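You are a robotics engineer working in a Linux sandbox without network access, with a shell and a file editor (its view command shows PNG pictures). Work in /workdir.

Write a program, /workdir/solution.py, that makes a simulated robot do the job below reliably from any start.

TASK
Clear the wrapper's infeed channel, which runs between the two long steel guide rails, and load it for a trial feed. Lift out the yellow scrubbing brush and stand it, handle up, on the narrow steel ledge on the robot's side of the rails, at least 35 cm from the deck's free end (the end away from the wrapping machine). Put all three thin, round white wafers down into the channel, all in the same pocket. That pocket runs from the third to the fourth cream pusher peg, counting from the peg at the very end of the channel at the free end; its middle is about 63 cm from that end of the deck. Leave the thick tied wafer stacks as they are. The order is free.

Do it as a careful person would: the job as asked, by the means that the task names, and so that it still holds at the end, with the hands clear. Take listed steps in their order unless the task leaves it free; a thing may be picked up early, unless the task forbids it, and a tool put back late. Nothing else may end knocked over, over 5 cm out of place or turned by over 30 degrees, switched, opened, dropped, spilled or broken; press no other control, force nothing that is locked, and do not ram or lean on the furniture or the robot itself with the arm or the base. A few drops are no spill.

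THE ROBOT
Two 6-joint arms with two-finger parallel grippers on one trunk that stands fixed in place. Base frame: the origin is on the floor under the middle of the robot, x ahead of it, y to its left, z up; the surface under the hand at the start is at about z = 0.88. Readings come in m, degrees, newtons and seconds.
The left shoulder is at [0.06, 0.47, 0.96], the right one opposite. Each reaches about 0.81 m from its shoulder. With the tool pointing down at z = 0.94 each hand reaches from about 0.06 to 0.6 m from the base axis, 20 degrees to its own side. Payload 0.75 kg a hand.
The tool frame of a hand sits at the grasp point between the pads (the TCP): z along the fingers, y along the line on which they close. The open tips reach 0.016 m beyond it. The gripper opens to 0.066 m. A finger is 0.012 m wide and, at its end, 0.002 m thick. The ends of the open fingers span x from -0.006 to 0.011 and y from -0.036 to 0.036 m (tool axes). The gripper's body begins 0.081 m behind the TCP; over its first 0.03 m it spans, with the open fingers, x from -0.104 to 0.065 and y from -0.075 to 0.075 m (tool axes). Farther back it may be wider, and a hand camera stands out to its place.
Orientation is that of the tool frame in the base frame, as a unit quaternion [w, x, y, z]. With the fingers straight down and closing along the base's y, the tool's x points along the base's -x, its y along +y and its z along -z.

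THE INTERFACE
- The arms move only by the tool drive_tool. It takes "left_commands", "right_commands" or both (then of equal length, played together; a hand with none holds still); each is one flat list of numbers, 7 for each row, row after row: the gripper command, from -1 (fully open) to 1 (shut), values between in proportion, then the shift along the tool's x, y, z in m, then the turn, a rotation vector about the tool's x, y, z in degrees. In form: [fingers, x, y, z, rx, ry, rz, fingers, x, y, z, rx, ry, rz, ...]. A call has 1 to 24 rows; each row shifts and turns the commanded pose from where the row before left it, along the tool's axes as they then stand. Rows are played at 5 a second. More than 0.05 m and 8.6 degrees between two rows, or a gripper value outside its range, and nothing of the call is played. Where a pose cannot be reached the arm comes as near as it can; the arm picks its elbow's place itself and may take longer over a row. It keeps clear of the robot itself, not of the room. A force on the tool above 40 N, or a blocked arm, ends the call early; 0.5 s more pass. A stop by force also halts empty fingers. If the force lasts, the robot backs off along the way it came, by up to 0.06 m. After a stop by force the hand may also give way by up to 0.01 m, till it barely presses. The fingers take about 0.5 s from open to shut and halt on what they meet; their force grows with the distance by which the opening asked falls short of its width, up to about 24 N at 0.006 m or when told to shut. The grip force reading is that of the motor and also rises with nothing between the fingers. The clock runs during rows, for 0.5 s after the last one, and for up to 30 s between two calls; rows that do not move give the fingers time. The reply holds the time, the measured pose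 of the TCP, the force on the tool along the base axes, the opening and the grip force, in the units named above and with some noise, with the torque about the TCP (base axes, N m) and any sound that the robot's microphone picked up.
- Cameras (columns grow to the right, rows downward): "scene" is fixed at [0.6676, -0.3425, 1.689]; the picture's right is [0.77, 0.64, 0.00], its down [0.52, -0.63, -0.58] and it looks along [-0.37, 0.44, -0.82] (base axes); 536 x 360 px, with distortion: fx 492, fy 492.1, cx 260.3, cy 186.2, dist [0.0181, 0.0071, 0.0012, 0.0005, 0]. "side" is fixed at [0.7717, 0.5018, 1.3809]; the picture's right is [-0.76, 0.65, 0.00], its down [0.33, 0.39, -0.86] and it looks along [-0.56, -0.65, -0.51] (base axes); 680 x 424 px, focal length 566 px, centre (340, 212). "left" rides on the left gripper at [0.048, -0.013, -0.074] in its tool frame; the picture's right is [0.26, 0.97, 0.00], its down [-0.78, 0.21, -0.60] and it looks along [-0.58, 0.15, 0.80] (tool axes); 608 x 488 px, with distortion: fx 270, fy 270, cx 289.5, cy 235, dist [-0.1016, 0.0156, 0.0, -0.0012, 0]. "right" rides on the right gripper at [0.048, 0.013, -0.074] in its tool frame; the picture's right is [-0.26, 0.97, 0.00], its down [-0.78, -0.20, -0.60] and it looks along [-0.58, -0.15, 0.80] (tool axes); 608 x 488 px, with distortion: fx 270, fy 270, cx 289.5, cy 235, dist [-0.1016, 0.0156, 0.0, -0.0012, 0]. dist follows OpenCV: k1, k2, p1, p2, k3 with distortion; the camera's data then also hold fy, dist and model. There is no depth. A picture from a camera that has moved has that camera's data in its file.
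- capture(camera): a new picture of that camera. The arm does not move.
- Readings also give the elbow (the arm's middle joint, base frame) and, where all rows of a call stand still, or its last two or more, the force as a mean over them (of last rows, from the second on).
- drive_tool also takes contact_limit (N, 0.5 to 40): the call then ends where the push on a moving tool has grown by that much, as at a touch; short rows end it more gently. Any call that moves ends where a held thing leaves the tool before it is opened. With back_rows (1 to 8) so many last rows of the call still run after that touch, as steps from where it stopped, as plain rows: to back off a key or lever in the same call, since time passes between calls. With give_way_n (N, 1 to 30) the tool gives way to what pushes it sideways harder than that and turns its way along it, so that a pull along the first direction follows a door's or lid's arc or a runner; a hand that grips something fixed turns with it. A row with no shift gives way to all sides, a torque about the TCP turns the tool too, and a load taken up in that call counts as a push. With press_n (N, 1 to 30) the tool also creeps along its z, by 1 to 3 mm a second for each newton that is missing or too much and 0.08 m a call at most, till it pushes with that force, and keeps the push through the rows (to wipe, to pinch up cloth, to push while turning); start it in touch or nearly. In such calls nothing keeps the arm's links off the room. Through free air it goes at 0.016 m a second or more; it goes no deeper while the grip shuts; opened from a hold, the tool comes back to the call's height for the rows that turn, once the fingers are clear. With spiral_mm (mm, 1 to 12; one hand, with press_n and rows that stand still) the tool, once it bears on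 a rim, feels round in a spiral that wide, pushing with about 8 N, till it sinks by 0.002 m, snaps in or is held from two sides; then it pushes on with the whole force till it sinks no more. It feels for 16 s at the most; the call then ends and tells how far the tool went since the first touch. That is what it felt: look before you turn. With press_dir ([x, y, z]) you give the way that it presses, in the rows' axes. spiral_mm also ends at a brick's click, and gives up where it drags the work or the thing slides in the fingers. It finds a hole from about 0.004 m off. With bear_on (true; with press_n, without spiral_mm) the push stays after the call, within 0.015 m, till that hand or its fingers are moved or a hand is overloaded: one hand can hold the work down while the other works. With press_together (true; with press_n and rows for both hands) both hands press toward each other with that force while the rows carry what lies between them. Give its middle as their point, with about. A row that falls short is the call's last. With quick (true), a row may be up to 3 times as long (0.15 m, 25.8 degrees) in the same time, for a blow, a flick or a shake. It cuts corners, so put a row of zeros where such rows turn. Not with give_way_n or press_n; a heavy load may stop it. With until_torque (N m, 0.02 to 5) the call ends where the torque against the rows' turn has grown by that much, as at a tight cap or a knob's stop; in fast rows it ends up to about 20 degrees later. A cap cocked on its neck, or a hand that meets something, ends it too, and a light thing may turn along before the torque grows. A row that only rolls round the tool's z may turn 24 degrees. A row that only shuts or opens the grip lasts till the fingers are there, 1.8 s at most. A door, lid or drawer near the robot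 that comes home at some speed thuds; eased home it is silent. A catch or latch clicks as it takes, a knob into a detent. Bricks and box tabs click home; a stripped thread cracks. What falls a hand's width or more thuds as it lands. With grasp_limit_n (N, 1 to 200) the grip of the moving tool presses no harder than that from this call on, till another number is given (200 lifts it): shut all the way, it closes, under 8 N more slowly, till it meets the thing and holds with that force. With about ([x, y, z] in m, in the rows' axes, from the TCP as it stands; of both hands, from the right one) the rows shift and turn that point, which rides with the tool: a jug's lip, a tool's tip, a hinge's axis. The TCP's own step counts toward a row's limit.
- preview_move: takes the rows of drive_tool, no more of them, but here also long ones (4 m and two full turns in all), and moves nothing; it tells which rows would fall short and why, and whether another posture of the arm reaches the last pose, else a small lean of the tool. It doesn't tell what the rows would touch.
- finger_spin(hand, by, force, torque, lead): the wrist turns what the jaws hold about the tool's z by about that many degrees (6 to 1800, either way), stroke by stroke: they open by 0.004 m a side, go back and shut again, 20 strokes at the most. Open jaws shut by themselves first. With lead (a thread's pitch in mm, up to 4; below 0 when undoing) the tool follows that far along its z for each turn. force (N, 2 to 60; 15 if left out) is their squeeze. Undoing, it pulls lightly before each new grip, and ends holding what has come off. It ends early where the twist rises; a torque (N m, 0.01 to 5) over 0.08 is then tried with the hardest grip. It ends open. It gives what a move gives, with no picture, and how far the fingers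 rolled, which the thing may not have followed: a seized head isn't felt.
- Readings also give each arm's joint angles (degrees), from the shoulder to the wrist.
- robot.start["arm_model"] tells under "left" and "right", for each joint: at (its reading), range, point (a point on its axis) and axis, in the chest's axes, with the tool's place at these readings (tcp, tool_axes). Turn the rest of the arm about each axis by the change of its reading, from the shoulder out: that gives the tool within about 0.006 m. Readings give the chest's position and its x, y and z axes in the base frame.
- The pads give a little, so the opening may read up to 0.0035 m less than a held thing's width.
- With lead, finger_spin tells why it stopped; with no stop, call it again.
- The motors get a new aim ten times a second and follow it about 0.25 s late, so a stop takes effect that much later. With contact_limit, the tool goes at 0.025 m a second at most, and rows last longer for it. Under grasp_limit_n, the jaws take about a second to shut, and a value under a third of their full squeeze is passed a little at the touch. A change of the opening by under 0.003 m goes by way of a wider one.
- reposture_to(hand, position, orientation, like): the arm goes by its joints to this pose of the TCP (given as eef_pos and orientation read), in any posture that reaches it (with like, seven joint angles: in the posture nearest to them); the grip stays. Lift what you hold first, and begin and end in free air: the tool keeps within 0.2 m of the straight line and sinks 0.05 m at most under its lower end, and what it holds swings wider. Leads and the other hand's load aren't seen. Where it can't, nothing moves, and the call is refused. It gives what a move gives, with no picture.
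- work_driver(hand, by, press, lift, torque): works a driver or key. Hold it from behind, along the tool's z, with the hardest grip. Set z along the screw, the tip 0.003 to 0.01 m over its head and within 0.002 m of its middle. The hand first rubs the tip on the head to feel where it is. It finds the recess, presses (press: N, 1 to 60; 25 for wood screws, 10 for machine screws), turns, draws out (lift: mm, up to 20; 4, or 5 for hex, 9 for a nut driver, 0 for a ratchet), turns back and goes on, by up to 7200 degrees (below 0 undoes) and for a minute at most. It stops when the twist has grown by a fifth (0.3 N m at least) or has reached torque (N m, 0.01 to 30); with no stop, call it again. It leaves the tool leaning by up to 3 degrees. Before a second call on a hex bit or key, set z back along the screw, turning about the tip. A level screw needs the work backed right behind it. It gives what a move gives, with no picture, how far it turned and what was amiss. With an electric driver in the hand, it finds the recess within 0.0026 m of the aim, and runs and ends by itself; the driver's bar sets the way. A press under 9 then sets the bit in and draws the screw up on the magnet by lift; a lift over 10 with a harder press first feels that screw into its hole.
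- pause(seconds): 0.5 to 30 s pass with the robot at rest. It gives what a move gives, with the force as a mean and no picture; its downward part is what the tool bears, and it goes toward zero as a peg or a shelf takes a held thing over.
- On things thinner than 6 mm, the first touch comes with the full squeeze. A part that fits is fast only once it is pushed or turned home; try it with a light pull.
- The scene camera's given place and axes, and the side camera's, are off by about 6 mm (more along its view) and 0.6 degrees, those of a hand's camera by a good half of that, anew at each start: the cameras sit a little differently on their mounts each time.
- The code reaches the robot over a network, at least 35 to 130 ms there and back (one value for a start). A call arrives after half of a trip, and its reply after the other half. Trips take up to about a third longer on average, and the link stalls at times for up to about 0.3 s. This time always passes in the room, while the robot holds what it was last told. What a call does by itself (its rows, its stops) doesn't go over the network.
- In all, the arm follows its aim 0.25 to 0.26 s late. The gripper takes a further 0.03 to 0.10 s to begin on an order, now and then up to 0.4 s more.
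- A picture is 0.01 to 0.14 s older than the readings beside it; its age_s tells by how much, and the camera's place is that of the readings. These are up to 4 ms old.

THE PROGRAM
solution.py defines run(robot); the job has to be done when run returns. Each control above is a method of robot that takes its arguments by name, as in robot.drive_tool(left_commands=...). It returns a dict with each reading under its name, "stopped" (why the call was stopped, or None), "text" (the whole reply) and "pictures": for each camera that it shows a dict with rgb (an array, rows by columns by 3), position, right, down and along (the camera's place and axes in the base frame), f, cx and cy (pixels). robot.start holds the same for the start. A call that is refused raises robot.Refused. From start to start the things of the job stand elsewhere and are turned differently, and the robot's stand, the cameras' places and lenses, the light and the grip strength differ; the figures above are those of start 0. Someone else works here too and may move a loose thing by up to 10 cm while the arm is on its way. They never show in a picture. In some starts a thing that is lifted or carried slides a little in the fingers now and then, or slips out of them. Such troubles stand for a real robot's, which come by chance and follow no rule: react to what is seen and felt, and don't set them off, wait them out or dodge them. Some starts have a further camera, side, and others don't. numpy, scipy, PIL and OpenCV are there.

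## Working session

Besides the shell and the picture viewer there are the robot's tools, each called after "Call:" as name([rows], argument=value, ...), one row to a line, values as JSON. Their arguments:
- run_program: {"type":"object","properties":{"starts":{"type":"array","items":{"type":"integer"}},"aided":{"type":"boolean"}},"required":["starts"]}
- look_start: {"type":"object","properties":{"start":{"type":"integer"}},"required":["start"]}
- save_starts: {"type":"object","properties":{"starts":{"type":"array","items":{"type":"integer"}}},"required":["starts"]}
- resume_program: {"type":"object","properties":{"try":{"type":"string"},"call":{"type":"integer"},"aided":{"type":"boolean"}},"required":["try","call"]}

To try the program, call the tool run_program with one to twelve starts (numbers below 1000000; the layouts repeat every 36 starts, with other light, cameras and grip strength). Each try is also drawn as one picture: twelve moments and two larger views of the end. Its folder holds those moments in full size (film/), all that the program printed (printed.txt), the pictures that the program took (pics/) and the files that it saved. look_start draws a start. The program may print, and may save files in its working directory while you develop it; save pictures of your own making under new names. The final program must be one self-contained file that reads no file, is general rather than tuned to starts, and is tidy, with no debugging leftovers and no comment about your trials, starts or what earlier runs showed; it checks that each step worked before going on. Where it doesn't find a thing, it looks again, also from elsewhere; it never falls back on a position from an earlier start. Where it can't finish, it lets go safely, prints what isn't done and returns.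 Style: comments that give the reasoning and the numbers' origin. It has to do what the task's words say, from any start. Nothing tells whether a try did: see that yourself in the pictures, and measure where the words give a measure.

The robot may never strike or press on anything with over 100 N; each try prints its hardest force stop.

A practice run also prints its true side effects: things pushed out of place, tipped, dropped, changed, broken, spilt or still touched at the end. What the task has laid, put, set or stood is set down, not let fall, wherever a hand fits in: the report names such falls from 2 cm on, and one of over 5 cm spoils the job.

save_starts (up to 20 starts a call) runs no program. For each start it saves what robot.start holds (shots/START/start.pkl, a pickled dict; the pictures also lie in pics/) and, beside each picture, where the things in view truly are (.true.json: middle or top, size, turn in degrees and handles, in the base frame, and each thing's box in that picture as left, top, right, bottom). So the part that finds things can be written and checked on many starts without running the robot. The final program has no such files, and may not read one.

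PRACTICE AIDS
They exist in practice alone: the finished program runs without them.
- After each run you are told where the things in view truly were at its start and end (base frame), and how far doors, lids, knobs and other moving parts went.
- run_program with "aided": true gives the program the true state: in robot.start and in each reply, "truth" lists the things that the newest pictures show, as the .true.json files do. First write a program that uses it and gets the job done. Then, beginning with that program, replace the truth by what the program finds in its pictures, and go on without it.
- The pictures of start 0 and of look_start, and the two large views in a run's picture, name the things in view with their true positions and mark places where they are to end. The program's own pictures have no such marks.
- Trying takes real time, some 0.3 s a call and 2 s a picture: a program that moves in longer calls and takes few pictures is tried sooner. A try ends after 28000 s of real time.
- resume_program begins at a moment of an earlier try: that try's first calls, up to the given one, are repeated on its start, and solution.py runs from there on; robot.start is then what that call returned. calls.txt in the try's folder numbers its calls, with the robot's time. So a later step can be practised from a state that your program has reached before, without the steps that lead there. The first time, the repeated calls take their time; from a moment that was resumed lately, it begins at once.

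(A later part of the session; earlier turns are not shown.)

```bash
cd /workdir; cat src/p1.py src/p2.py
```

```text
"""Clear the wrapper's infeed channel and load one pocket with three wafers.

The wafers (74 mm) are wider than the jaws open (66 mm), so each is slid to
the deck's edge with a fingertip, pinched by the part that overhangs and laid
into the channel at a slant. The joint readings are some degrees off, so the
hand cameras first calibrate both arms against the wafers and the deck's lines.

Units are metres and degrees. Lower-case x, y, z are base axes. X is x less the
channel's centre line, Y is y less the middle of the pocket that is to be loaded.
"""
import itertools

import cv2
import numpy as np
from scipy.ndimage import gaussian_filter1d, map_coordinates, maximum_filter1d
from scipy.optimize import least_squares
from scipy.spatial.transform import Rotation

# The machine's build. The robot stands square to it, so only the centre line
# and the place of the pocket along it have to be found.
DECK = 0.88             # top of the deck, which is also the channel's floor
RAIL_TOP = 0.925        # top of the rails and of the pegs
EDGE = -0.275           # X of the deck's edge on the robot's side
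RAIL_FOOT = -0.11       # X where the ledge meets the near rail
WALL = 0.04             # half the channel's width
FREE_END = -0.628       # Y of the deck's free end (the task's "about 63 cm")
PEG_PITCH = 0.215
PEGS = (np.arange(5) - 2.5) * PEG_PITCH   # Y of the first five; Y = 0 is between 3rd and 4th

# The loose things.
WAFER_R = 0.037
WAFER_T = 0.004
BRUSH_MIDDLE = 0.042    # heights above the bristle tips: its middle,
BRUSH_HANDLE = 0.075    # the axis of its handle
BRUSH_TOP = 0.087       # and its top

# The arms, from robot.start["arm_model"]; its third joint is a dummy and is left out.
SHOULDER = np.array([0.06, 0.47, 0.96])
UPPER_ARM = np.array([0.06, 0.0, 0.30])
FOREARM = 0.30
HAND = 0.1997           # wrist centre to TCP
TIP = 0.016             # TCP to fingertips
OPENING = 0.066
# Inside the joints' ranges, and clear of the straight elbow and the straight
# wrist, where a small step of the tool needs a large one of the joints.
Q_LOW = np.array([-120.0, -95.0, 27.0, -165.0, 15.0, -168.0])
Q_HIGH = np.array([120.0, 66.0, 152.0, 165.0, 120.0, 168.0])
PARK = np.array([0.0, -20.0, 80.0, 0.0, 100.0, 0.0])    # hand high, before its own shoulder

UP = np.array([0.0, 0.0, 1.0])


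class Setback(Exception):
    """A step did not go as meant; the job is to be looked over and taken up again."""


# --------------------------------------------------------------------------
# Geometry
# --------------------------------------------------------------------------

def unit(v):
    v = np.asarray(v, float)
    return v / np.linalg.norm(v)


def turn(axis, degrees):
    """Rotation matrix (or a stack of them) about axis 0, 1 or 2."""
    a = np.radians(degrees)
    i, j = (axis + 1) % 3, (axis + 2) % 3
    R = np.zeros(np.shape(a) + (3, 3))
    R[..., axis, axis] = 1.0
    R[..., i, i] = R[..., j, j] = np.cos(a)
    R[..., j, i] = np.sin(a)
    R[..., i, j] = -R[..., j, i]
    return R


def rotvec(R):
    return Rotation.from_matrix(R).as_rotvec(degrees=True)


def matrix(vector):
    return Rotation.from_rotvec(vector, degrees=True).as_matrix()


def aim(heading, pitch):
    """Unit vector with this heading from the x axis, pitched down from the level."""
    h, p = np.radians([heading, pitch])
    return np.array([np.cos(h) * np.cos(p), np.sin(h) * np.cos(p), -np.sin(p)])


def frame(z, y):
    """Tool orientation with the fingers along z, closing as nearly along y as may be."""
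    z = unit(z)
    y = unit(np.asarray(y, float) - z * (z @ y))
    return np.column_stack([np.cross(y, z), y, z])


def ring(count):
    a = np.arange(count) * 2 * np.pi / count
    return np.column_stack([np.cos(a), np.sin(a)])


def at_height(xy, z):
    xy = np.asarray(xy, float)[..., :2]
    return np.concatenate([xy, np.broadcast_to(z, xy.shape[:-1])[..., None]], axis=-1)


def subdivide(points, step):
    """The polyline, with points added so that none is farther than step from the next."""
    points = np.asarray(points, float)
    out = [points[0]]
        out.extend(np.linspace(a, b, int(np.ceil(np.linalg.norm(b - a) / step)) + 1)[1:])
    return np.array(out)


def links(side, q):
    """Shoulder, elbow, wrist centre and tool axes; side is +1 for left, -1 for right."""
    q = np.moveaxis(np.asarray(q, float), -1, 0)
    upper = turn(2, -side * q[0]) @ turn(1, q[1])
    fore = upper @ turn(1, q[2])
    R = fore @ turn(2, -side * q[3]) @ turn(1, q[4]) @ turn(2, -side * q[5])
    shoulder = SHOULDER * [1, side, 1]
    elbow = shoulder + upper @ UPPER_ARM
    return shoulder, elbow, elbow + fore[..., 2] * FOREARM, R


def forward(side, q):
    _, _, wrist, R = links(side, q)
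    return wrist + R[..., 2] * HAND, R


def inverse(side, p, R):
    """Joints for a tool pose, elbow up and wrist bent the usual way; None beyond reach."""
    w = p - R[:, 2] * HAND - SHOULDER * [1, side, 1]
    upper = np.linalg.norm(UPPER_ARM)
    crank = np.arctan2(UPPER_ARM[0], UPPER_ARM[2])
    cosine = (w @ w - upper ** 2 - FOREARM ** 2) / (2 * upper * FOREARM)
    if abs(cosine) >= 1:
        return None
    bend = np.arccos(cosine)
    lean = (np.arctan2(np.hypot(w[0], w[1]), w[2])
            - np.arctan2(FOREARM * np.sin(bend), upper + FOREARM * np.cos(bend)))
    swing, q1, q2 = np.degrees([np.arctan2(w[1], w[0]), lean - crank, bend + crank])
    M = (turn(2, swing) @ turn(1, q1 + q2)).T @ R
    q3, q4, q5 = np.degrees([np.arctan2(M[1, 2], M[0, 2]), np.arccos(np.clip(M[2, 2], -1, 1)),
                             np.arctan2(M[2, 1], -M[2, 0])])
    return np.array([-side * swing, q1, q2, -side * q3, q4, -side * q5])


def levers(q):
    """How hard the arm's weight turns shoulder and elbow, as level lever arms in m."""
    q = np.radians(q)
    pitch = q[..., 1] + q[..., 2]
    hand = np.cos(pitch) * np.cos(q[..., 3]) * np.sin(q[..., 4]) + np.sin(pitch) * np.cos(q[..., 4])
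    out = np.zeros(q.shape)
    # The hand's mass sits 0.07 m from the wrist; 1.5 adds the upper arm's own weight.
    out[..., 2] = FOREARM * np.sin(pitch) + 0.07 * hand
    out[..., 1] = out[..., 2] + 1.5 * (UPPER_ARM[0] * np.cos(q[..., 1]) + UPPER_ARM[2] * np.sin(q[..., 1]))
    return out


# --------------------------------------------------------------------------
# Clearance between an arm and the room
# --------------------------------------------------------------------------

def box_skin(low, high, step):
    """Points on the surface of a box."""
    axes = [np.linspace(a, b, int(np.ceil((b - a) / step)) + 1) for a, b in zip(low, high)]
    points = np.stack(np.meshgrid(*axes), -1).reshape(-1, 3)
    return points[(np.isclose(points, low) | np.isclose(points, high)).any(axis=1)]


def finger_skin():
    """Points on the finger on the tool's +y side when shut: a wedge that grows toward its root."""
    points = []
    for z in np.linspace(TIP, -0.08, 13):
        thick = np.interp(z, [-0.06, -0.035, -0.025, TIP], [0.042, 0.036, 0.022, 0.002])
        half = np.interp(z, [-0.06, TIP], [0.02, 0.007])
        points += [[x, y, z] for x in np.linspace(-half, half, 4) for y in (0.0, thick)]
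    return np.array(points)


FINGER = finger_skin()
# The finger slide, the housing on one side of it, the camera on the other, and the wrist.
BODY = np.vstack([box_skin([-0.04, -0.075, -0.125], [0.04, 0.075, -0.081], 0.022),
                  box_skin([-0.104, -0.035, -0.15], [-0.04, 0.035, -0.081], 0.025),
                  box_skin([0.03, -0.035, -0.11], [0.066, 0.035, -0.068], 0.025),
                  box_skin([-0.04, -0.04, -0.22], [0.04, 0.04, -0.125], 0.04)])


def hand_skin(width):
    finger = FINGER + [0, width / 2, 0]
    return np.vstack([finger, finger * [1, -1, 1], BODY])


def box_gap(points, boxes):
    """Least distance from the points to boxes given as (low, high); below 0 inside one."""
    d = np.maximum(boxes[:, 0] - points[:, None], points[:, None] - boxes[:, 1])
    return float((np.linalg.norm(np.maximum(d, 0), axis=2) + np.minimum(d.max(axis=2), 0)).min())


def machine_boxes(cx, y0):
    """What stands fixed, and the tied stacks, which must not be touched."""
    boxes = [[[EDGE, FREE_END, 0.80], [0.30, 1.2, DECK]],
             [[RAIL_FOOT, -0.57, DECK], [-WALL, 1.2, RAIL_TOP]],
             [[WALL, -0.57, DECK], [-RAIL_FOOT, 1.2, RAIL_TOP]],
             [[-0.16, -0.47, DECK], [RAIL_FOOT, -0.41, 0.90]],      # the near rail's bracket
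             [[RAIL_FOOT, 0.12, RAIL_TOP], [-0.085, 0.15, 0.931]],  # a crumb on that rail
             [[-WALL, 0.33, DECK], [WALL, 1.2, 0.96]],              # stacks in the channel,
             [[-0.26, 0.60, DECK], [RAIL_FOOT, 1.2, 0.96]],         # on the ledge
             [[0.13, -0.50, DECK], [0.30, 1.2, 0.96]],              # and beyond the far rail
             [[EDGE, 0.95, DECK], [0.30, 2.0, 1.5]]]                # the wrapping machine
    boxes += [[[-0.006, y - 0.006, DECK], [0.006, y + 0.006, RAIL_TOP]] for y in PEGS]
    stand = [[[-0.4, -0.62, 0.0], [0.175, 0.62, 0.833]]]            # the robot's own base plate
    return np.vstack([np.array(boxes) + [cx, y0, 0], stand])


# Until the machine is found, everything up to the height of the brush counts as solid.
UNKNOWN_ROOM = np.array([[[0.2, -2.0, 0.0], [2.0, 2.0, DECK + BRUSH_TOP]],
                         [[-0.4, -0.62, 0.0], [0.2, 0.62, 0.833]]])


# --------------------------------------------------------------------------
# One arm
# --------------------------------------------------------------------------

# Calibration of an arm: offsets of the six joints (degrees), their flex under
# the arm's weight (degrees per m of lever), the camera's turn (degrees) and
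# shift (m) on its mount, and the shoulder's shift (m). SPREAD is how far each is
# expected to stray: the task gives 2 to 6 degrees for the tool, mostly in the rolls.
OFFSET, FLEX, CAM_TURN, CAM_SHIFT, BASE = slice(0, 6), slice(6, 8), slice(8, 11), slice(11, 14), slice(14, 17)
SPREAD = np.array([1, 1, 1, 3, 1.5, 3, 1, 1, 0.4, 0.4, 0.4] + [0.0008] * 3 + [0.008, 0.004, 0.003])

# The soft joints rest short of their aim: by the sag (degrees per m of lever),
# and against the way they last moved by friction, which grows with the load.
SAG = np.array([0, -2.5, -1.7, 0, 0, 0])
FRICTION = np.array([0.19, 0.45, 0.0, 0.25, 0.25, 0.19])
LOAD_FRICTION = np.array([0, 1.25, 1.6, 0, 0, 0])


class Arm:
    """Moves one arm along joint paths, in terms of where the tool truly is."""

    def __init__(self, robot, name):
        self.robot, self.name = robot, name
        self.side = 1 if name == "left" else -1
        self.cal = np.zeros(len(SPREAD))
        self.cal_prior = np.zeros(len(SPREAD))
        self.grip = -1.0
        self.load = None            # points on the thing in hand, in tool axes
        self.parted_at = None       # where the last such thing left the hand
        self.white_level = 0.0
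        self.read(robot.start)
        self.resync()
        # The camera's nominal place and axes in the tool frame.
        picture = robot.start["pictures"][name]
        R = Rotation.from_quat(np.roll(robot.start[name + "_orientation"], -1)).as_matrix()
        self.eye = R.T @ (np.asarray(picture["position"]) - robot.start[name + "_eef_pos"])
        self.eye_axes = R.T @ picture_axes(picture)

    def read(self, reply):
        self.q = np.delete(reply[self.name + "_joint angles"], 2)
        self.width = reply[self.name + "_grip_width"]

    def resync(self):
        """After a stop the robot's aim is where the arm stands."""
        self.target = self.q.copy()
        self.sent = self.q + SAG * levers(self.q)
        self.way = np.zeros(6)
        self.bias = np.zeros(6)

    def error(self, q, cal):
        """True joint angles less their readings."""
        return cal[OFFSET] + levers(q) * np.r_[0, cal[FLEX], 0, 0, 0]

    def pose(self, q=None, cal=None):
        """True tool pose at these readings (by default the present ones)."""
        q = self.q if q is None else q
        cal = self.cal if cal is None else cal
        p, R = forward(self.side, q + self.error(q, cal))
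        return p + cal[BASE], R

    def solve(self, p, R):
        """Readings at which the tool truly has this pose, or None."""
        q = inverse(self.side, np.asarray(p) - self.cal[BASE], R)
        if q is None or np.any(q < Q_LOW) or np.any(q > Q_HIGH):
            return None
        return q - self.error(q - self.cal[OFFSET], self.cal)

    def solve_all(self, poses):
        """Joint path through the poses; None if one is out of reach or a joint would wrap round."""
        path = []
        for p, R in poses:
            q = self.solve(p, R)
            if q is None or (path and np.abs(q - path[-1]).max() > 90):
                return None
            path.append(q)
        return path

    def gap(self, q, skin, boxes):
        """Clearance of the hand (skin, in tool axes) and the forearm from the boxes."""
        p, R = self.pose(q)
        _, elbow, wrist, _ = links(self.side, q)
        return min(box_gap(p + skin @ R.T, boxes), box_gap(np.linspace(elbow, wrist, 6), boxes) - 0.045)

    def steps(self, a, b, shift, angle):
        """Joint steps from a (left out) to b that each move the tool by no more than this."""
        for n in itertools.count(1):
            path = np.linspace(a, b, n + 1)
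            p, R = forward(self.side, path)
            turns = rotvec(R[:-1].transpose(0, 2, 1) @ R[1:])
            if (np.linalg.norm(np.diff(p, axis=0), axis=1).max() < shift
                    and np.linalg.norm(turns, axis=1).max() < angle):
                return list(path[1:])

    def overshoot(self, q):
        """The aim at which the joints come to rest at q."""
        lever = levers(q)
        return q + SAG * lever + self.bias + self.way * (FRICTION + LOAD_FRICTION * np.abs(lever))

    def follow(self, path, grip=None, rest=1, touching=False):
        """Drive through joint targets, aiming past them by sag and friction.

        The grip changes evenly on the way. In free air what is left of the miss
        is learnt; when touching, the miss is the push and is left alone.
        """
        before, sent = self.q, [self.sent]
        grips = np.linspace(self.grip, self.grip if grip is None else grip, len(path) + 1)[1:]
        rows = []
        for q, self.grip in zip(path, grips):
            way, self.way = self.way, np.clip(self.way + (q - self.target) * 10, -1, 1)
            # A joint that turns back stands still till its slack is taken up, and the tool
            # would dip by centimetres meanwhile; so the slack is taken up first.
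            turns_back = np.abs(self.way - way)[1:3].max() > 1 and np.abs(q - self.target)[1:3].max() > 1.5
            for stage in [self.target] * int(turns_back) + [q]:
                for step in self.steps(sent[-1], self.overshoot(stage), 0.049, 8.5):    # a row's limits
                    (p0, R0), (p1, R1) = forward(self.side, sent[-1]), forward(self.side, step)
                    rows.append([self.grip, *(R0.T @ (p1 - p0)), *rotvec(R0.T @ R1)])
                    sent.append(step)
            self.target = q
        rows += [[self.grip, 0, 0, 0, 0, 0, 0]] * rest
        for first in range(0, len(rows), 24):
            commands = [float(v) for row in rows[first:first + 24] for v in row]
            try:
                reply = self.robot.drive_tool(**{self.name + "_commands": commands})
            except self.robot.Refused as refusal:
                self.target = self.q.copy()
                raise Setback(f"the {self.name} arm refused a move: {refusal}") from refusal
            self.read(reply)
            self.sent = sent[min(first + 24, len(sent) - 1)]
            if reply["stopped"]:
                self.resync()
                raise Setback(f"the {self.name} arm {reply['stopped']}")
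        if not touching:
            miss = self.target - self.q
            if np.abs(miss).max() > 8:
                self.target = self.q.copy()
                raise Setback(f"the {self.name} arm fell short of its aim")
            self.bias += 0.5 * miss * ((np.abs(self.q - before) > 0.25) & (np.abs(self.way) > 0.99))

    def line(self, p, R=None, step=0.02, **how):
        """Straight move of the tool from its present aim, by step a row."""
        p0, R0 = self.pose(self.target)
        swing = np.zeros(3) if R is None else rotvec(R0.T @ R)
        n = int(max(1, np.ceil(np.linalg.norm(p - p0) / step), np.ceil(np.linalg.norm(swing) / 6)))
        path = self.solve_all([(p0 + (p - p0) * t, R0 @ matrix(swing * t)) for t in np.arange(1, n + 1) / n])
        if path is None:
            raise Setback(f"the {self.name} arm cannot reach that far")
        self.follow(path, **how)

    def settle(self, tolerance=0.0015):
        """Nudge the first three joints till the tool is at its aim."""
        for _ in range(3):
            p = self.pose()[0]
            miss = self.pose(self.target)[0] - p
            if np.linalg.norm(miss) < tolerance:
                return
            slopes = (self.pose(self.q + np.eye(6)[:3])[0] - p).T
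            # Damped by 1 mm a degree: along a stretched arm a small miss would take a large turn.
            nudge = np.r_[np.linalg.solve(slopes.T @ slopes + 1e-6 * np.eye(3), slopes.T @ miss), 0, 0, 0]
            nudge[np.abs(nudge) < 0.08] = 0
            self.bias += self.sent - self.overshoot(self.target) + 0.9 * nudge
            self.way = np.where(nudge, np.sign(nudge), self.way)
            self.follow([self.target], touching=True)

    def set_grip(self, grip, touching=False, rows=1):
        self.follow([self.target] * rows, grip=grip, rest=3, touching=touching)

    def let_go(self, grip):
        """Open slowly, so that what is held settles rather than drops; and note where that was."""
        if self.load is not None:
            p, R = self.pose()
            self.parted_at, self.load = p + R @ self.load.mean(axis=0), None
        self.set_grip(grip, touching=True, rows=8)

    def lower(self, boxes):
        """Go straight down till the load, or else the hand, meets what is beneath."""
        p, R = self.pose(self.target)
        points, drop = p + np.vstack([hand_skin(self.width), self.load]) @ R.T, 0.0
        while drop < 0.12 and box_gap(points - UP * drop, boxes) > 0:
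            drop += 0.003
        self.line(p - UP * drop, step=0.005, touching=True)

    def withdraw(self, boxes):
        """Draw the hand 6 cm up and back, by the straight way that leaves most room."""
        p, R = self.pose(self.target)
        skin, options = hand_skin(self.width), []
        for back, near, length in itertools.product((0.5, 0, 1.5, 4), (0, 0.5, 1.5), (0.06, 0.035)):
            shift = unit(UP - R[:, 2] * back + unit(SHOULDER * [1, self.side, 1] - p) * near) * length
            path = self.solve_all([(p + shift * t, R) for t in (0.15, 0.3, 0.6, 1.0)])
            if path is not None:
                room = sum(min(self.gap(q, skin, boxes), 0.02) for q in path) + length - 0.004 * near
                options.append((-round(room, 3), len(options), shift))
        if options:
            self.line(p + min(options)[2], step=0.012)

    def travel(self, q, boxes, grip=None):
        """Go to q by the joints with an empty hand, arching over whatever is in the way."""
        skin = hand_skin(OPENING)
        wanted = min(0.03, self.gap(self.target, skin, boxes) - 0.004, self.gap(q, skin, boxes) - 0.004)
        for arch in (0, 6, 12, 20, 30, 45):
            path = np.array([self.target] + self.steps(self.target, q, 0.035, 7.5))
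            path[:, 1] -= arch * np.sin(np.linspace(0, np.pi, len(path)))
            if all(self.gap(step, skin, boxes) >= wanted for step in path[1:]):
                return self.follow(path[1:], grip=grip)
        raise Setback(f"the {self.name} arm has no free way")
```

```bash
cd /workdir; cat src/p3.py src/p4.py src/p5.py
```

```text
# --------------------------------------------------------------------------
# Pictures
# --------------------------------------------------------------------------

# Where the left hand's own fingers stand in its picture, open and shut, in
# pixels; the right hand's picture is the mirror image.
OPEN_FINGERS = [[(0, 168), (212, 140), (222, 175), (100, 450), (60, 488), (0, 488)],
                [(360, 200), (385, 185), (530, 285), (608, 290), (608, 488), (395, 488)]]
SHUT_FINGERS = [[(295, 170), (385, 232), (500, 238), (550, 288), (608, 400), (608, 488), (0, 488),
                 (0, 420), (55, 355), (70, 268), (122, 203), (235, 205)]]
# Outline of an open finger's end as its camera sees it, in tool axes.
FINGER_OUTLINE = np.array([[0.0126, 0.0475, -0.0076], [0.009, 0.033, 0.0164],
                           [-0.0012, 0.0329, 0.0164], [-0.0158, 0.0369, -0.0246]])
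# The middle of the part of the picture that the fingers leave free, in tool axes (left hand).
FREE_AXIS = np.array([-0.2, 0.06, 0.98])


def picture_axes(picture):
    return np.column_stack([picture["right"], picture["down"], picture["along"]])


def sample(image, uv):
    """Values of a one-channel image at pixels uv; NaN outside it."""
    return map_coordinates(image, [uv[..., 1], uv[..., 0]], order=1, cval=np.nan)


class View:
    """One picture. That of a hand camera takes its pose from the arm's latest calibration."""

    def __init__(self, picture, arm=None):
        self.arm = arm
        rgb = np.asarray(picture["rgb"], np.uint8)
        self.K = np.array([[picture["f"], 0, picture["cx"]],
                           [0, picture.get("fy", picture["f"]), picture["cy"]], [0, 0, 1]], float)
        self.dist = np.asarray(picture.get("dist", np.zeros(5)), float)
        self.eye, self.axes = np.asarray(picture["position"], float), picture_axes(picture)
        self.rgb = rgb
        hidden = np.zeros(rgb.shape[:2], np.uint8)
        if arm is not None:
            R = self.axes @ arm.eye_axes.T
            self.q = inverse(arm.side, self.eye - R @ arm.eye, R)
            for outline in OPEN_FINGERS if arm.width > OPENING / 2 else SHUT_FINGERS:
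                cv2.fillPoly(hidden, [np.array(outline, np.int32)], 1)
            if arm.side < 0:
                hidden = hidden[:, np.clip(579 - np.arange(hidden.shape[1]), 0, None)]
            # A mount that is some millimetres off moves the fingers by this many pixels.
            hidden = cv2.dilate(np.ascontiguousarray(hidden), np.ones((29, 29), np.uint8))
            self.refresh()
        # The weakest colour channel tells white from both steel and yellow. Cameras differ
        # in brightness, so it is scaled to the brightest that this camera has shown.
        white = rgb.min(axis=2)
        level = max(np.percentile(white, 99.7), 50.0)
        if arm is not None:
            level = arm.white_level = max(level, 0.9 * arm.white_level)
        self.white = np.where(hidden, np.nan, white / level).astype(np.float32)
        # Yellow has red and green alike and little blue: +1 on the brush, -1 off it. The
        # brush's dimmer mirror images in the rails come out near 0.
        red, green, blue = np.moveaxis(rgb / level, 2, 0)
        yellow = np.clip((green - blue - np.maximum(red - 1.35 * green, 0) - 0.2) / 0.08, -1, 1)
        yellow[red < 0.9 * green] = -1
        self.yellow = np.where(hidden, 0, yellow).astype(np.float32)

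    def refresh(self):
        self.eye, self.axes = camera_pose(self.arm, self.q, self.arm.cal)

    def pixels(self, directions):
        """Pixels of directions in the camera's axes; far outside for those beside or behind it."""
        depth = np.maximum(directions[..., 2], 1e-6)
        x, y = directions[..., 0] / depth, directions[..., 1] / depth
        k1, k2, p1, p2, k3 = self.dist
        r2 = np.minimum(x * x + y * y, 4.0)
        radial = 1 + r2 * (k1 + r2 * (k2 + r2 * k3))
        u = x * radial + 2 * p1 * x * y + p2 * (r2 + 2 * x * x)
        v = y * radial + 2 * p2 * x * y + p1 * (r2 + 2 * y * y)
        uv = np.stack([u, v], -1) * np.diag(self.K)[:2] + self.K[:2, 2]
        return np.where(r2[..., None] < 4.0, uv, -10.0)

    def directions(self, points):
        return (points - self.eye) @ self.axes

    def look_up(self, image, points):
        """Values of one of this view's images at points of the room; NaN where not in view."""
        return sample(image, self.pixels(self.directions(points)))

    def on_plane(self, directions, z):
        """Where directions in the camera's axes meet the level plane at height z."""
        rays = directions @ self.axes.T
        return self.eye + rays * ((z - self.eye[2]) / rays[..., 2])[..., None]

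    def steepness(self, points):
        """Sine of the angle at which the camera looks down on the points."""
        d = self.eye - points
        return d[..., 2] / np.linalg.norm(d, axis=-1)


def camera_pose(arm, q, cal):
    p, R = arm.pose(q, cal)
    return p + R @ (arm.eye + cal[CAM_SHIFT]), R @ arm.eye_axes @ matrix(cal[CAM_TURN])


def grid(x_range, y_range, step, z):
    x, y = np.meshgrid(np.arange(*x_range, step), np.arange(*y_range, step), indexing="ij")
    return np.stack([x, y, np.full(x.shape, z)], -1)


def viewpoints(arm, target, distance, tilts):
    """Arm postures that show the target past the fingers: (joints, camera's place, tool axes)."""
    free = frame(FREE_AXIS * [1, arm.side, 1], [0, 1.0, 0])
    for tilt, heading, roll in itertools.product(tilts, range(0, 360, 30), range(0, 360, 30)):
        sight = aim(heading, 90 - tilt)
        R = frame(sight, aim(roll, 0)) @ free.T
        eye = target - sight * distance
        q = arm.solve(eye - R @ arm.eye, R)
        if q is not None and abs(q[3]) < 110 and q[4] > 30:
            yield q, eye, R


def fit_mount(view):
    """Shift of a hand camera on its mount, from where its open fingers show in the picture."""
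    arm = view.arm
    points, along = [], []
    for mirror in ([1, 1, 1], [1, -1, 1]):
        for a, b, count in zip(FINGER_OUTLINE, FINGER_OUTLINE[1:], (8, 3, 10)):
            for t in np.linspace(0.15, 0.85, count):
                points.append((a + (b - a) * t) * mirror)
                along.append((b - a) * mirror * mirror[1])
    points = np.array(points)

    def shown(p):
        return view.pixels((p - arm.eye) @ arm.eye_axes)

    tangent = shown(points + 0.01 * np.array(along)) - shown(points)
    outward = tangent[:, ::-1] * [-1, 1] / np.linalg.norm(tangent, axis=1, keepdims=True)
    # The fingers are nearly black, so their edge is best seen in the log of the brightness.
    image = cv2.GaussianBlur(np.log(view.rgb.max(axis=2) + 10.0), (0, 0), 0.8)
    shifts = np.array(list(itertools.product(np.arange(-0.012, 0.0121, 0.001), repeat=3)))
    uv = shown(points - shifts[:, None])
    contrast = sample(image, uv + 2.5 * outward) - sample(image, uv - 2.5 * outward)
    shift = shifts[np.nan_to_num(np.clip(contrast, -0.3, 0.6)).mean(axis=1).argmax()]
    reach = np.arange(-4, 4.1, 0.5)
    for _ in range(2):
        uv = shown(points - shift)
        profile = sample(image, uv[:, None] + outward[:, None] * reach[:, None])
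        rise = np.nan_to_num(profile[:, 2:] - profile[:, :-2])
        edge, sharp = uv + outward * reach[1:-1][rise.argmax(axis=1), None], rise.max(axis=1) > 0.15
        shift = least_squares(
            lambda t: np.r_[((shown(points - t) - edge) * outward).sum(axis=1) * sharp, t / 0.003],
            shift, loss="soft_l1", x_scale=1e-3).x
    return shift


# --------------------------------------------------------------------------
# Finding wafers and lines
# --------------------------------------------------------------------------

RIM = DECK + 0.003      # height of a lying wafer's outline as seen from above
WHITE = 0.72            # a wafer is at least this bright, on the scale of View.white


def fit_disc(view, centre, z, share):
    """Centre of the wafer near centre, from its outline; None if none shows there.

    Lamps mirrored in the steel are as white as a wafer, but their edge is soft
    and not round, so a sharp round rim is asked for over this share of the way round.
    """
    spokes = ring(48)
    radii = np.arange(0.022, 0.0521, 0.0005)
    spot = at_height(centre, z)
    pixel = np.linalg.norm(view.eye - spot) / view.K[0, 0]
    for _ in range(2):
        profile = view.look_up(view.white, at_height(centre + spokes[:, None] * radii[:, None], z))
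        # How much darker it gets within about two pixels, along each spoke.
        sigma = max(0.7 * pixel, 0.0006) / 0.0005
        drop = np.nan_to_num(-gaussian_filter1d(profile, sigma, axis=1, order=1) * sigma * 2.5)
        drop[~(np.roll(profile, int(2.5 * sigma), axis=1) > WHITE)] = 0
        sharp = drop.max(axis=1) > 0.06
        if sharp.mean() < share:
            return None
        rim = (centre + spokes * radii[drop.argmax(axis=1), None])[sharp]
        fit = least_squares(lambda c: (np.linalg.norm(rim - c[:2], axis=1) - c[2]) * 1000,
                            np.r_[centre, WAFER_R], loss="cauchy", x_scale=1e-3)
        centre, radius = fit.x[:2], fit.x[2]
    on_rim = np.sum(np.abs(fit.fun) < 1.2 + 500 * pixel) / len(spokes)
    face = view.look_up(view.white, at_height(centre + np.vstack([ring(16) * r for r in (0.01, 0.02, 0.028)]), z))
    face = face[np.isfinite(face)]
    # Tied stacks are white too, but striped, so the face has to be even.
    if on_rim < share or abs(radius - WAFER_R) > 0.0045 or np.mean(face > WHITE) < 0.9:
        return None
    return centre


def find_discs(view, x_range, z=RIM, share=0.55):
    """Centres of all wafers that lie flat with their outline at height z, within x_range."""
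    step = 0.002
    pad = 22                # cells round the centres' range, for the rims
    points = grid(x_range + np.array([-pad, pad]) * step, view.eye[1] + np.array([-0.54, 0.54]), step, z)
    plane = view.look_up(view.white, points)
    plane[view.steepness(points) < 0.5] = np.nan
    points = points[pad:-pad, pad:-pad]
    rows, columns = points.shape[:2]
    score = np.zeros((rows, columns), np.float32)
    for spoke in ring(20):
        # Bright just inside a wafer's rim and darker just outside it.
        inner, outer = (plane[i:i + rows, j:j + columns]
                        for i, j in np.round(pad + np.outer([0.031, 0.043], spoke) / step).astype(int))
        score += np.nan_to_num(np.clip((inner - outer) / 0.1, -1, 1)) * (inner > WHITE) / 20
    score = cv2.GaussianBlur(score, (0, 0), 1.5)
    centres = []
    while score.max() > share - 0.15:
        peak = points[np.unravel_index(score.argmax(), score.shape)][:2]
        score[np.linalg.norm(points[..., :2] - peak, axis=-1) < 0.04] = 0
        centre = fit_disc(view, peak, z, share)
        if centre is not None and all(np.linalg.norm(centre - other) > 0.02 for other in centres):
            centres.append(centre)
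    return centres


def rises(view, xs, ys):
    """How sharply the deck plane gets brighter toward +x: a row over xs for each stretch about ys.

    The deck's edge and the rail's foot both show as such a rise: from the floor to
    the steel, and from the dark mirror image of the rail to the rail itself.
    """
    x, y, dy = np.meshgrid(xs, ys, np.linspace(-0.015, 0.015, 13), indexing="ij")
    points = np.stack([x, y + dy, np.full(x.shape, DECK)], -1)
    profile = np.log(view.look_up(view.white, points).mean(axis=2).T + 0.1)
    middle = points[len(xs) // 2, :, 6]
    profile[view.steepness(middle) < 0.55] = np.nan
    pixel = np.median(np.linalg.norm(middle - view.eye, axis=1)) / view.K[0, 0]
    sigma = max(0.6 * pixel, 0.0005) / (xs[1] - xs[0])
    return np.nan_to_num(gaussian_filter1d(profile, sigma, axis=1, order=1) * sigma * 2.5)


def shows_line(view, cx, X):
    """From the robot's side the deck's front hides its edge; from beyond, the rail hides its foot."""
    return view.eye[0] > cx + EDGE - 0.03 if X == EDGE else view.eye[0] < cx + RAIL_FOOT - 0.03


def find_line(view, cx, X, gate, ys=None):
    """Points on the line at X, one for each stretch of it that shows within gate of its expected place."""
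    ys = view.eye[1] + np.arange(-0.3, 0.31, 0.04) if ys is None else np.asarray(ys)
    xs = cx + X + np.arange(-gate - 0.005, gate + 0.005, 0.00025)
    rise = rises(view, xs, ys)
    best = rise.argmax(axis=1)
    good = (rise.max(axis=1) > 0.1) & (np.abs(xs[best] - cx - X) < gate) & shows_line(view, cx, X)
    return at_height(np.column_stack([xs[best], ys])[good], DECK)


def find_centre_line(views, rough):
    """cx, as the place where most stretches show both lines at their known distance."""
    step = 0.001
    xs = rough + np.arange(-0.40, 0.0, step)
    candidates = rough + np.arange(-0.1, 0.1, step)
    score = np.zeros(len(candidates))
    for view in views:
        rise = rises(view, xs, view.eye[1] + np.arange(-0.3, 0.31, 0.04))
        votes = maximum_filter1d(np.clip(rise, 0, 0.25), 7, axis=1).sum(axis=0)
        for X in (EDGE, RAIL_FOOT):
            score += np.interp(candidates + X, xs, votes)
    return candidates[gaussian_filter1d(score, 2).argmax()]


def find_pocket(views, cx):
    """y of the pocket's middle, and whether both the pegs and the deck's free end bear it out.

    The pegs give the place to within whole pitches; the free end gives the count.
    """
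    ys = np.arange(-1.15, 0.9, 0.001)
    pegs, ends, lines = np.zeros(len(ys)), np.zeros(len(ys)), []
    for view in views:
        # A peg's top is a bright spot on the centre line, darker 9 mm to either side.
        x, y = np.meshgrid(cx + np.linspace(-0.002, 0.002, 5), ys, indexing="ij")
        points = np.stack([x, y, np.full(x.shape, RAIL_TOP - 0.007)], -1)
        line = gaussian_filter1d(view.look_up(view.white, points).mean(axis=0), 1.5)
        spot = np.nan_to_num(line - np.maximum(np.roll(line, 9), np.roll(line, -9)))
        pegs += np.clip(spot / 0.2, 0, 1) * (view.steepness(points[0]) > 0.55)
        # The free end is a straight step from the floor up to brighter steel, across the ledge.
        x, y = np.meshgrid(cx + np.linspace(-0.26, -0.16, 15), ys, indexing="ij")
        points = np.stack([x, y, np.full(x.shape, DECK)], -1)
        strip = np.log(view.look_up(view.white, points) + 0.1)
        step = np.nan_to_num(np.roll(strip, -4, axis=1) - np.roll(strip, 4, axis=1))
        ends += np.clip(np.median(step, axis=0) / 0.12, 0, 1) * (view.steepness(points[7]) > 0.55)
        lines += [p[1] for X in (EDGE, RAIL_FOOT) for p in find_line(view, cx, X, 0.003)]
    pegs, ends = (gaussian_filter1d(maximum_filter1d(np.minimum(votes, 2), 7), 2) for votes in (pegs, ends))
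    candidates = np.arange(-0.45, 0.5, 0.001)
    comb = sum(np.interp(candidates + Y, ys, pegs) for Y in PEGS)
    end = np.interp(candidates + FREE_END, ys, ends)
    # Mirror images make steps too, but the deck's long lines run on past those.
    beyond = np.searchsorted(np.sort(lines), candidates + FREE_END - 0.03)
    best = np.argmax(comb + 2 * end - 0.3 * beyond)
    return candidates[best], comb[best] > 1.5 and end[best] > 0.5


# --------------------------------------------------------------------------
# Finding the brush
# --------------------------------------------------------------------------

def bar(a, b, radius):
    """Corners of a round-ended bar from a to b."""
    ball = np.array([unit(v) for v in itertools.product((-1, 0, 1), repeat=3) if any(v)]) * radius
    return np.vstack([ball + a, ball + b])


# The brush's yellow parts, each convex: x runs toward its pointed end, z up from the bristle tips.
BRUSH_OUTLINE = [(-0.081, 0.0175), (-0.073, 0.0235), (0.04, 0.031), (0.063, 0.022), (0.081, 0.003)]
BRUSH_PARTS = [np.array([[x, side * y, z] for x, y in BRUSH_OUTLINE for side in (1, -1) for z in (0.031, 0.036)]),
               bar([-0.054, 0, BRUSH_HANDLE], [0.034, 0, BRUSH_HANDLE], 0.012),
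               bar([-0.062, 0, 0.045], [-0.062, 0, 0.065], 0.012),
               bar([0.045, 0, 0.045], [0.045, 0, 0.065], 0.012)]
BRUSH_BACK = box_skin([-0.082, -0.032, 0.0], [0.082, 0.032, 0.037], 0.017)      # bristles and back
BRUSH_ARCH = box_skin([-0.075, -0.012, 0.037], [0.058, 0.012, BRUSH_TOP], 0.03)


def brush_overlap(view, p, R):
    """Yellow pixels less other pixels within the brush's outline, were it at this pose; and their count."""
    outlines = [view.pixels(view.directions(p + part @ R.T)) for part in BRUSH_PARTS]
    corners = np.vstack(outlines)
    low = np.clip(corners.min(axis=0), 0, view.yellow.shape[::-1]).astype(int)
    high = np.clip(corners.max(axis=0) + 2, 0, view.yellow.shape[::-1]).astype(int)
    if np.any(high <= low) or np.any(corners == -10.0):
        return 0.0, 0
    mask = np.zeros((high - low)[::-1], np.uint8)
    for outline in outlines:
        cv2.fillConvexPoly(mask, cv2.convexHull(((outline - low) * 16).astype(np.int32)), 1, shift=4)
    inside = view.yellow[low[1]:high[1], low[0]:high[0]][mask > 0]
    return float(inside.sum()), int(np.count_nonzero(inside))


def yellow_patch(view):
    """Points, at the brush's height, of the largest yellow patch about the machine."""
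    step = 0.004
    points = grid((0.15, 0.95), (-0.9, 0.9), step, DECK + BRUSH_MIDDLE + 0.008)
    mask = (view.look_up(view.yellow, points) > 0.3) & (view.steepness(points) > 0.35)
    mask = cv2.morphologyEx(mask.astype(np.uint8), cv2.MORPH_CLOSE, np.ones((3, 3), np.uint8))
    count, labels, stats, _ = cv2.connectedComponentsWithStats(mask)
    # The brush covers about 0.01 square metres; allow for a part hidden and for a slanted view.
    sizes = [area if 0.003 < area * step ** 2 < 0.04 else 0 for area in stats[1:, cv2.CC_STAT_AREA]]
    return points[labels == 1 + np.argmax(sizes)] if count > 1 and max(sizes) else None


def climb(score, x, steps, halvings=3):
    """Pattern search for the highest score."""
    best, steps = score(x), np.array(steps, float)
    for _ in range(halvings + 1):
        better = True
        while better:
            better = False
            for move in np.vstack([np.diag(steps), -np.diag(steps)]):
                if move.any() and (value := score(x + move)) > best:
                    x, best, better = x + move, value, True
        steps /= 2
    return x, best


def brush_pose(x):
    """Pose from (x, y, z of its middle, heading, roll about its length, pitch)."""
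    R = turn(2, x[3]) @ turn(1, x[5]) @ turn(0, x[4])
    return x[:3] - R[:, 2] * BRUSH_MIDDLE, R


def fit_brush(views, any_pose=False):
    """Pose of the brush that best explains the yellow in the views, and how well (0 to 1).

    It is taken to stand at deck height unless any_pose is set, which needs views from two sides.
    """
    patches = [patch for patch in map(yellow_patch, views) if patch is not None]
    if not patches:
        return None, None, 0.0
    patch = max(patches, key=len)[:, :2]
    middle = patch.mean(axis=0)
    length = np.linalg.svd(patch - middle, full_matrices=False)[2][0]
    heading = np.degrees(np.arctan2(length[1], length[0]))

    def score(x):
        return sum(brush_overlap(view, *brush_pose(x))[0] for view in views)

    steps = [0.008, 0.008, 0.008 * any_pose, 8, 16 * any_pose, 8 * any_pose]
    x, best = max((climb(score, np.r_[middle, DECK + BRUSH_MIDDLE, heading + flip, roll, 0], steps)
                   for flip in (0, 180) for roll in ((0, 80, -80, 180) if any_pose else (0,))), key=lambda r: r[1])
    p, R = brush_pose(x)
    return p, R, best / max(1, sum(brush_overlap(view, p, R)[1] for view in views))


# --------------------------------------------------------------------------
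# Calibration
# --------------------------------------------------------------------------

def group(sightings, gate):
    """Sort sightings (view, direction) into wafers: lists of sightings that lie within gate."""
    groups, middles = [], []
    for view, direction in sorted(sightings, key=lambda s: (s[0].axes @ s[1])[2]):   # steepest first
        spot = view.on_plane(direction, RIM)
        distances = [np.inf if any(v is view for v, _ in members) else np.linalg.norm(middle - spot)
                     for members, middle in zip(groups, middles)]
        if distances and min(distances) < gate:
            k = int(np.argmin(distances))
            groups[k].append((view, direction))
            middles[k] = middles[k] + (spot - middles[k]) / len(groups[k])
        else:
            groups.append([(view, direction)])
            middles.append(spot)
    return groups, middles


def adjust(arms, views, groups, marks, cx):
    """Fit both arms' calibrations, and cx, so that all the views agree.

    groups are the sightings of each wafer; marks are points (view, direction, X, z)
    on the machine's long lines. Returns cx and the typical miss that is left, in m.
    """
    groups = [members for members in groups if len(members) > 1]
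    seen = [(v, d, RIM) for members in groups for v, d in members] + [(v, d, z) for v, d, _, z in marks]
    wafer = np.array([k for k, members in enumerate(groups) for _ in members], int)
    line_x = np.array([mark[2] for mark in marks])
    which = np.array([views.index(v) for v, _, _ in seen], int)
    directions, heights = np.array([s[1] for s in seen]), np.array([s[2] for s in seen])
    spots = np.array([v.on_plane(d, z) for v, d, z in seen])
    # A quarter of a pixel, more where the view is slanted, and a little for the joints' play.
    noise = np.array([0.0003 + np.linalg.norm(v.eye - p) / v.K[0, 0] * 0.25 / v.steepness(p)
                      for (v, _, _), p in zip(seen, spots)])
    # Points along one line share much of their error, so each counts for less.
    noise[len(wafer):] *= 1.5
    joints = np.array([v.q for v in views])
    owned = [np.array([v.arm is arm for v in views]) for arm in arms]
    size = len(SPREAD)

    def misses(x):
        eyes, axes = np.zeros((len(views), 3)), np.zeros((len(views), 3, 3))
        for k, arm in enumerate(arms):
            cal = arm.cal_prior + x[k * size:(k + 1) * size] * SPREAD
            eyes[owned[k]], axes[owned[k]] = camera_pose(arm, joints[owned[k]], cal)
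        rays = np.einsum("nij,nj->ni", axes[which], directions)
        p = eyes[which] + rays * ((heights - eyes[which, 2]) / rays[:, 2])[:, None]
        places = x[2 * size + 1:].reshape(-1, 2) / 1000
        return np.r_[(p[:len(wafer), :2] - places[wafer]).T.ravel(),
                     p[len(wafer):, 0] - line_x - x[2 * size] / 1000]

    weights = 1 / np.r_[noise[:len(wafer)], noise]
    start = np.concatenate([(arm.cal - arm.cal_prior) / SPREAD for arm in arms] + [[cx * 1000]]
                           + [spots[:len(wafer)][wafer == k, :2].mean(axis=0) * 1000 for k in range(len(groups))])
    # The last term only keeps cx where it was as long as no line has been found.
    fit = least_squares(lambda x: np.r_[misses(x) * weights, x[:2 * size], (x[2 * size] - cx * 1000) / 100],
                        start, loss="soft_l1", max_nfev=25)
    for k, arm in enumerate(arms):
        arm.cal = arm.cal_prior + fit.x[k * size:(k + 1) * size] * SPREAD
    for view in views:
        view.refresh()
    return fit.x[2 * size] / 1000, float(np.median(np.abs(misses(fit.x))))
```

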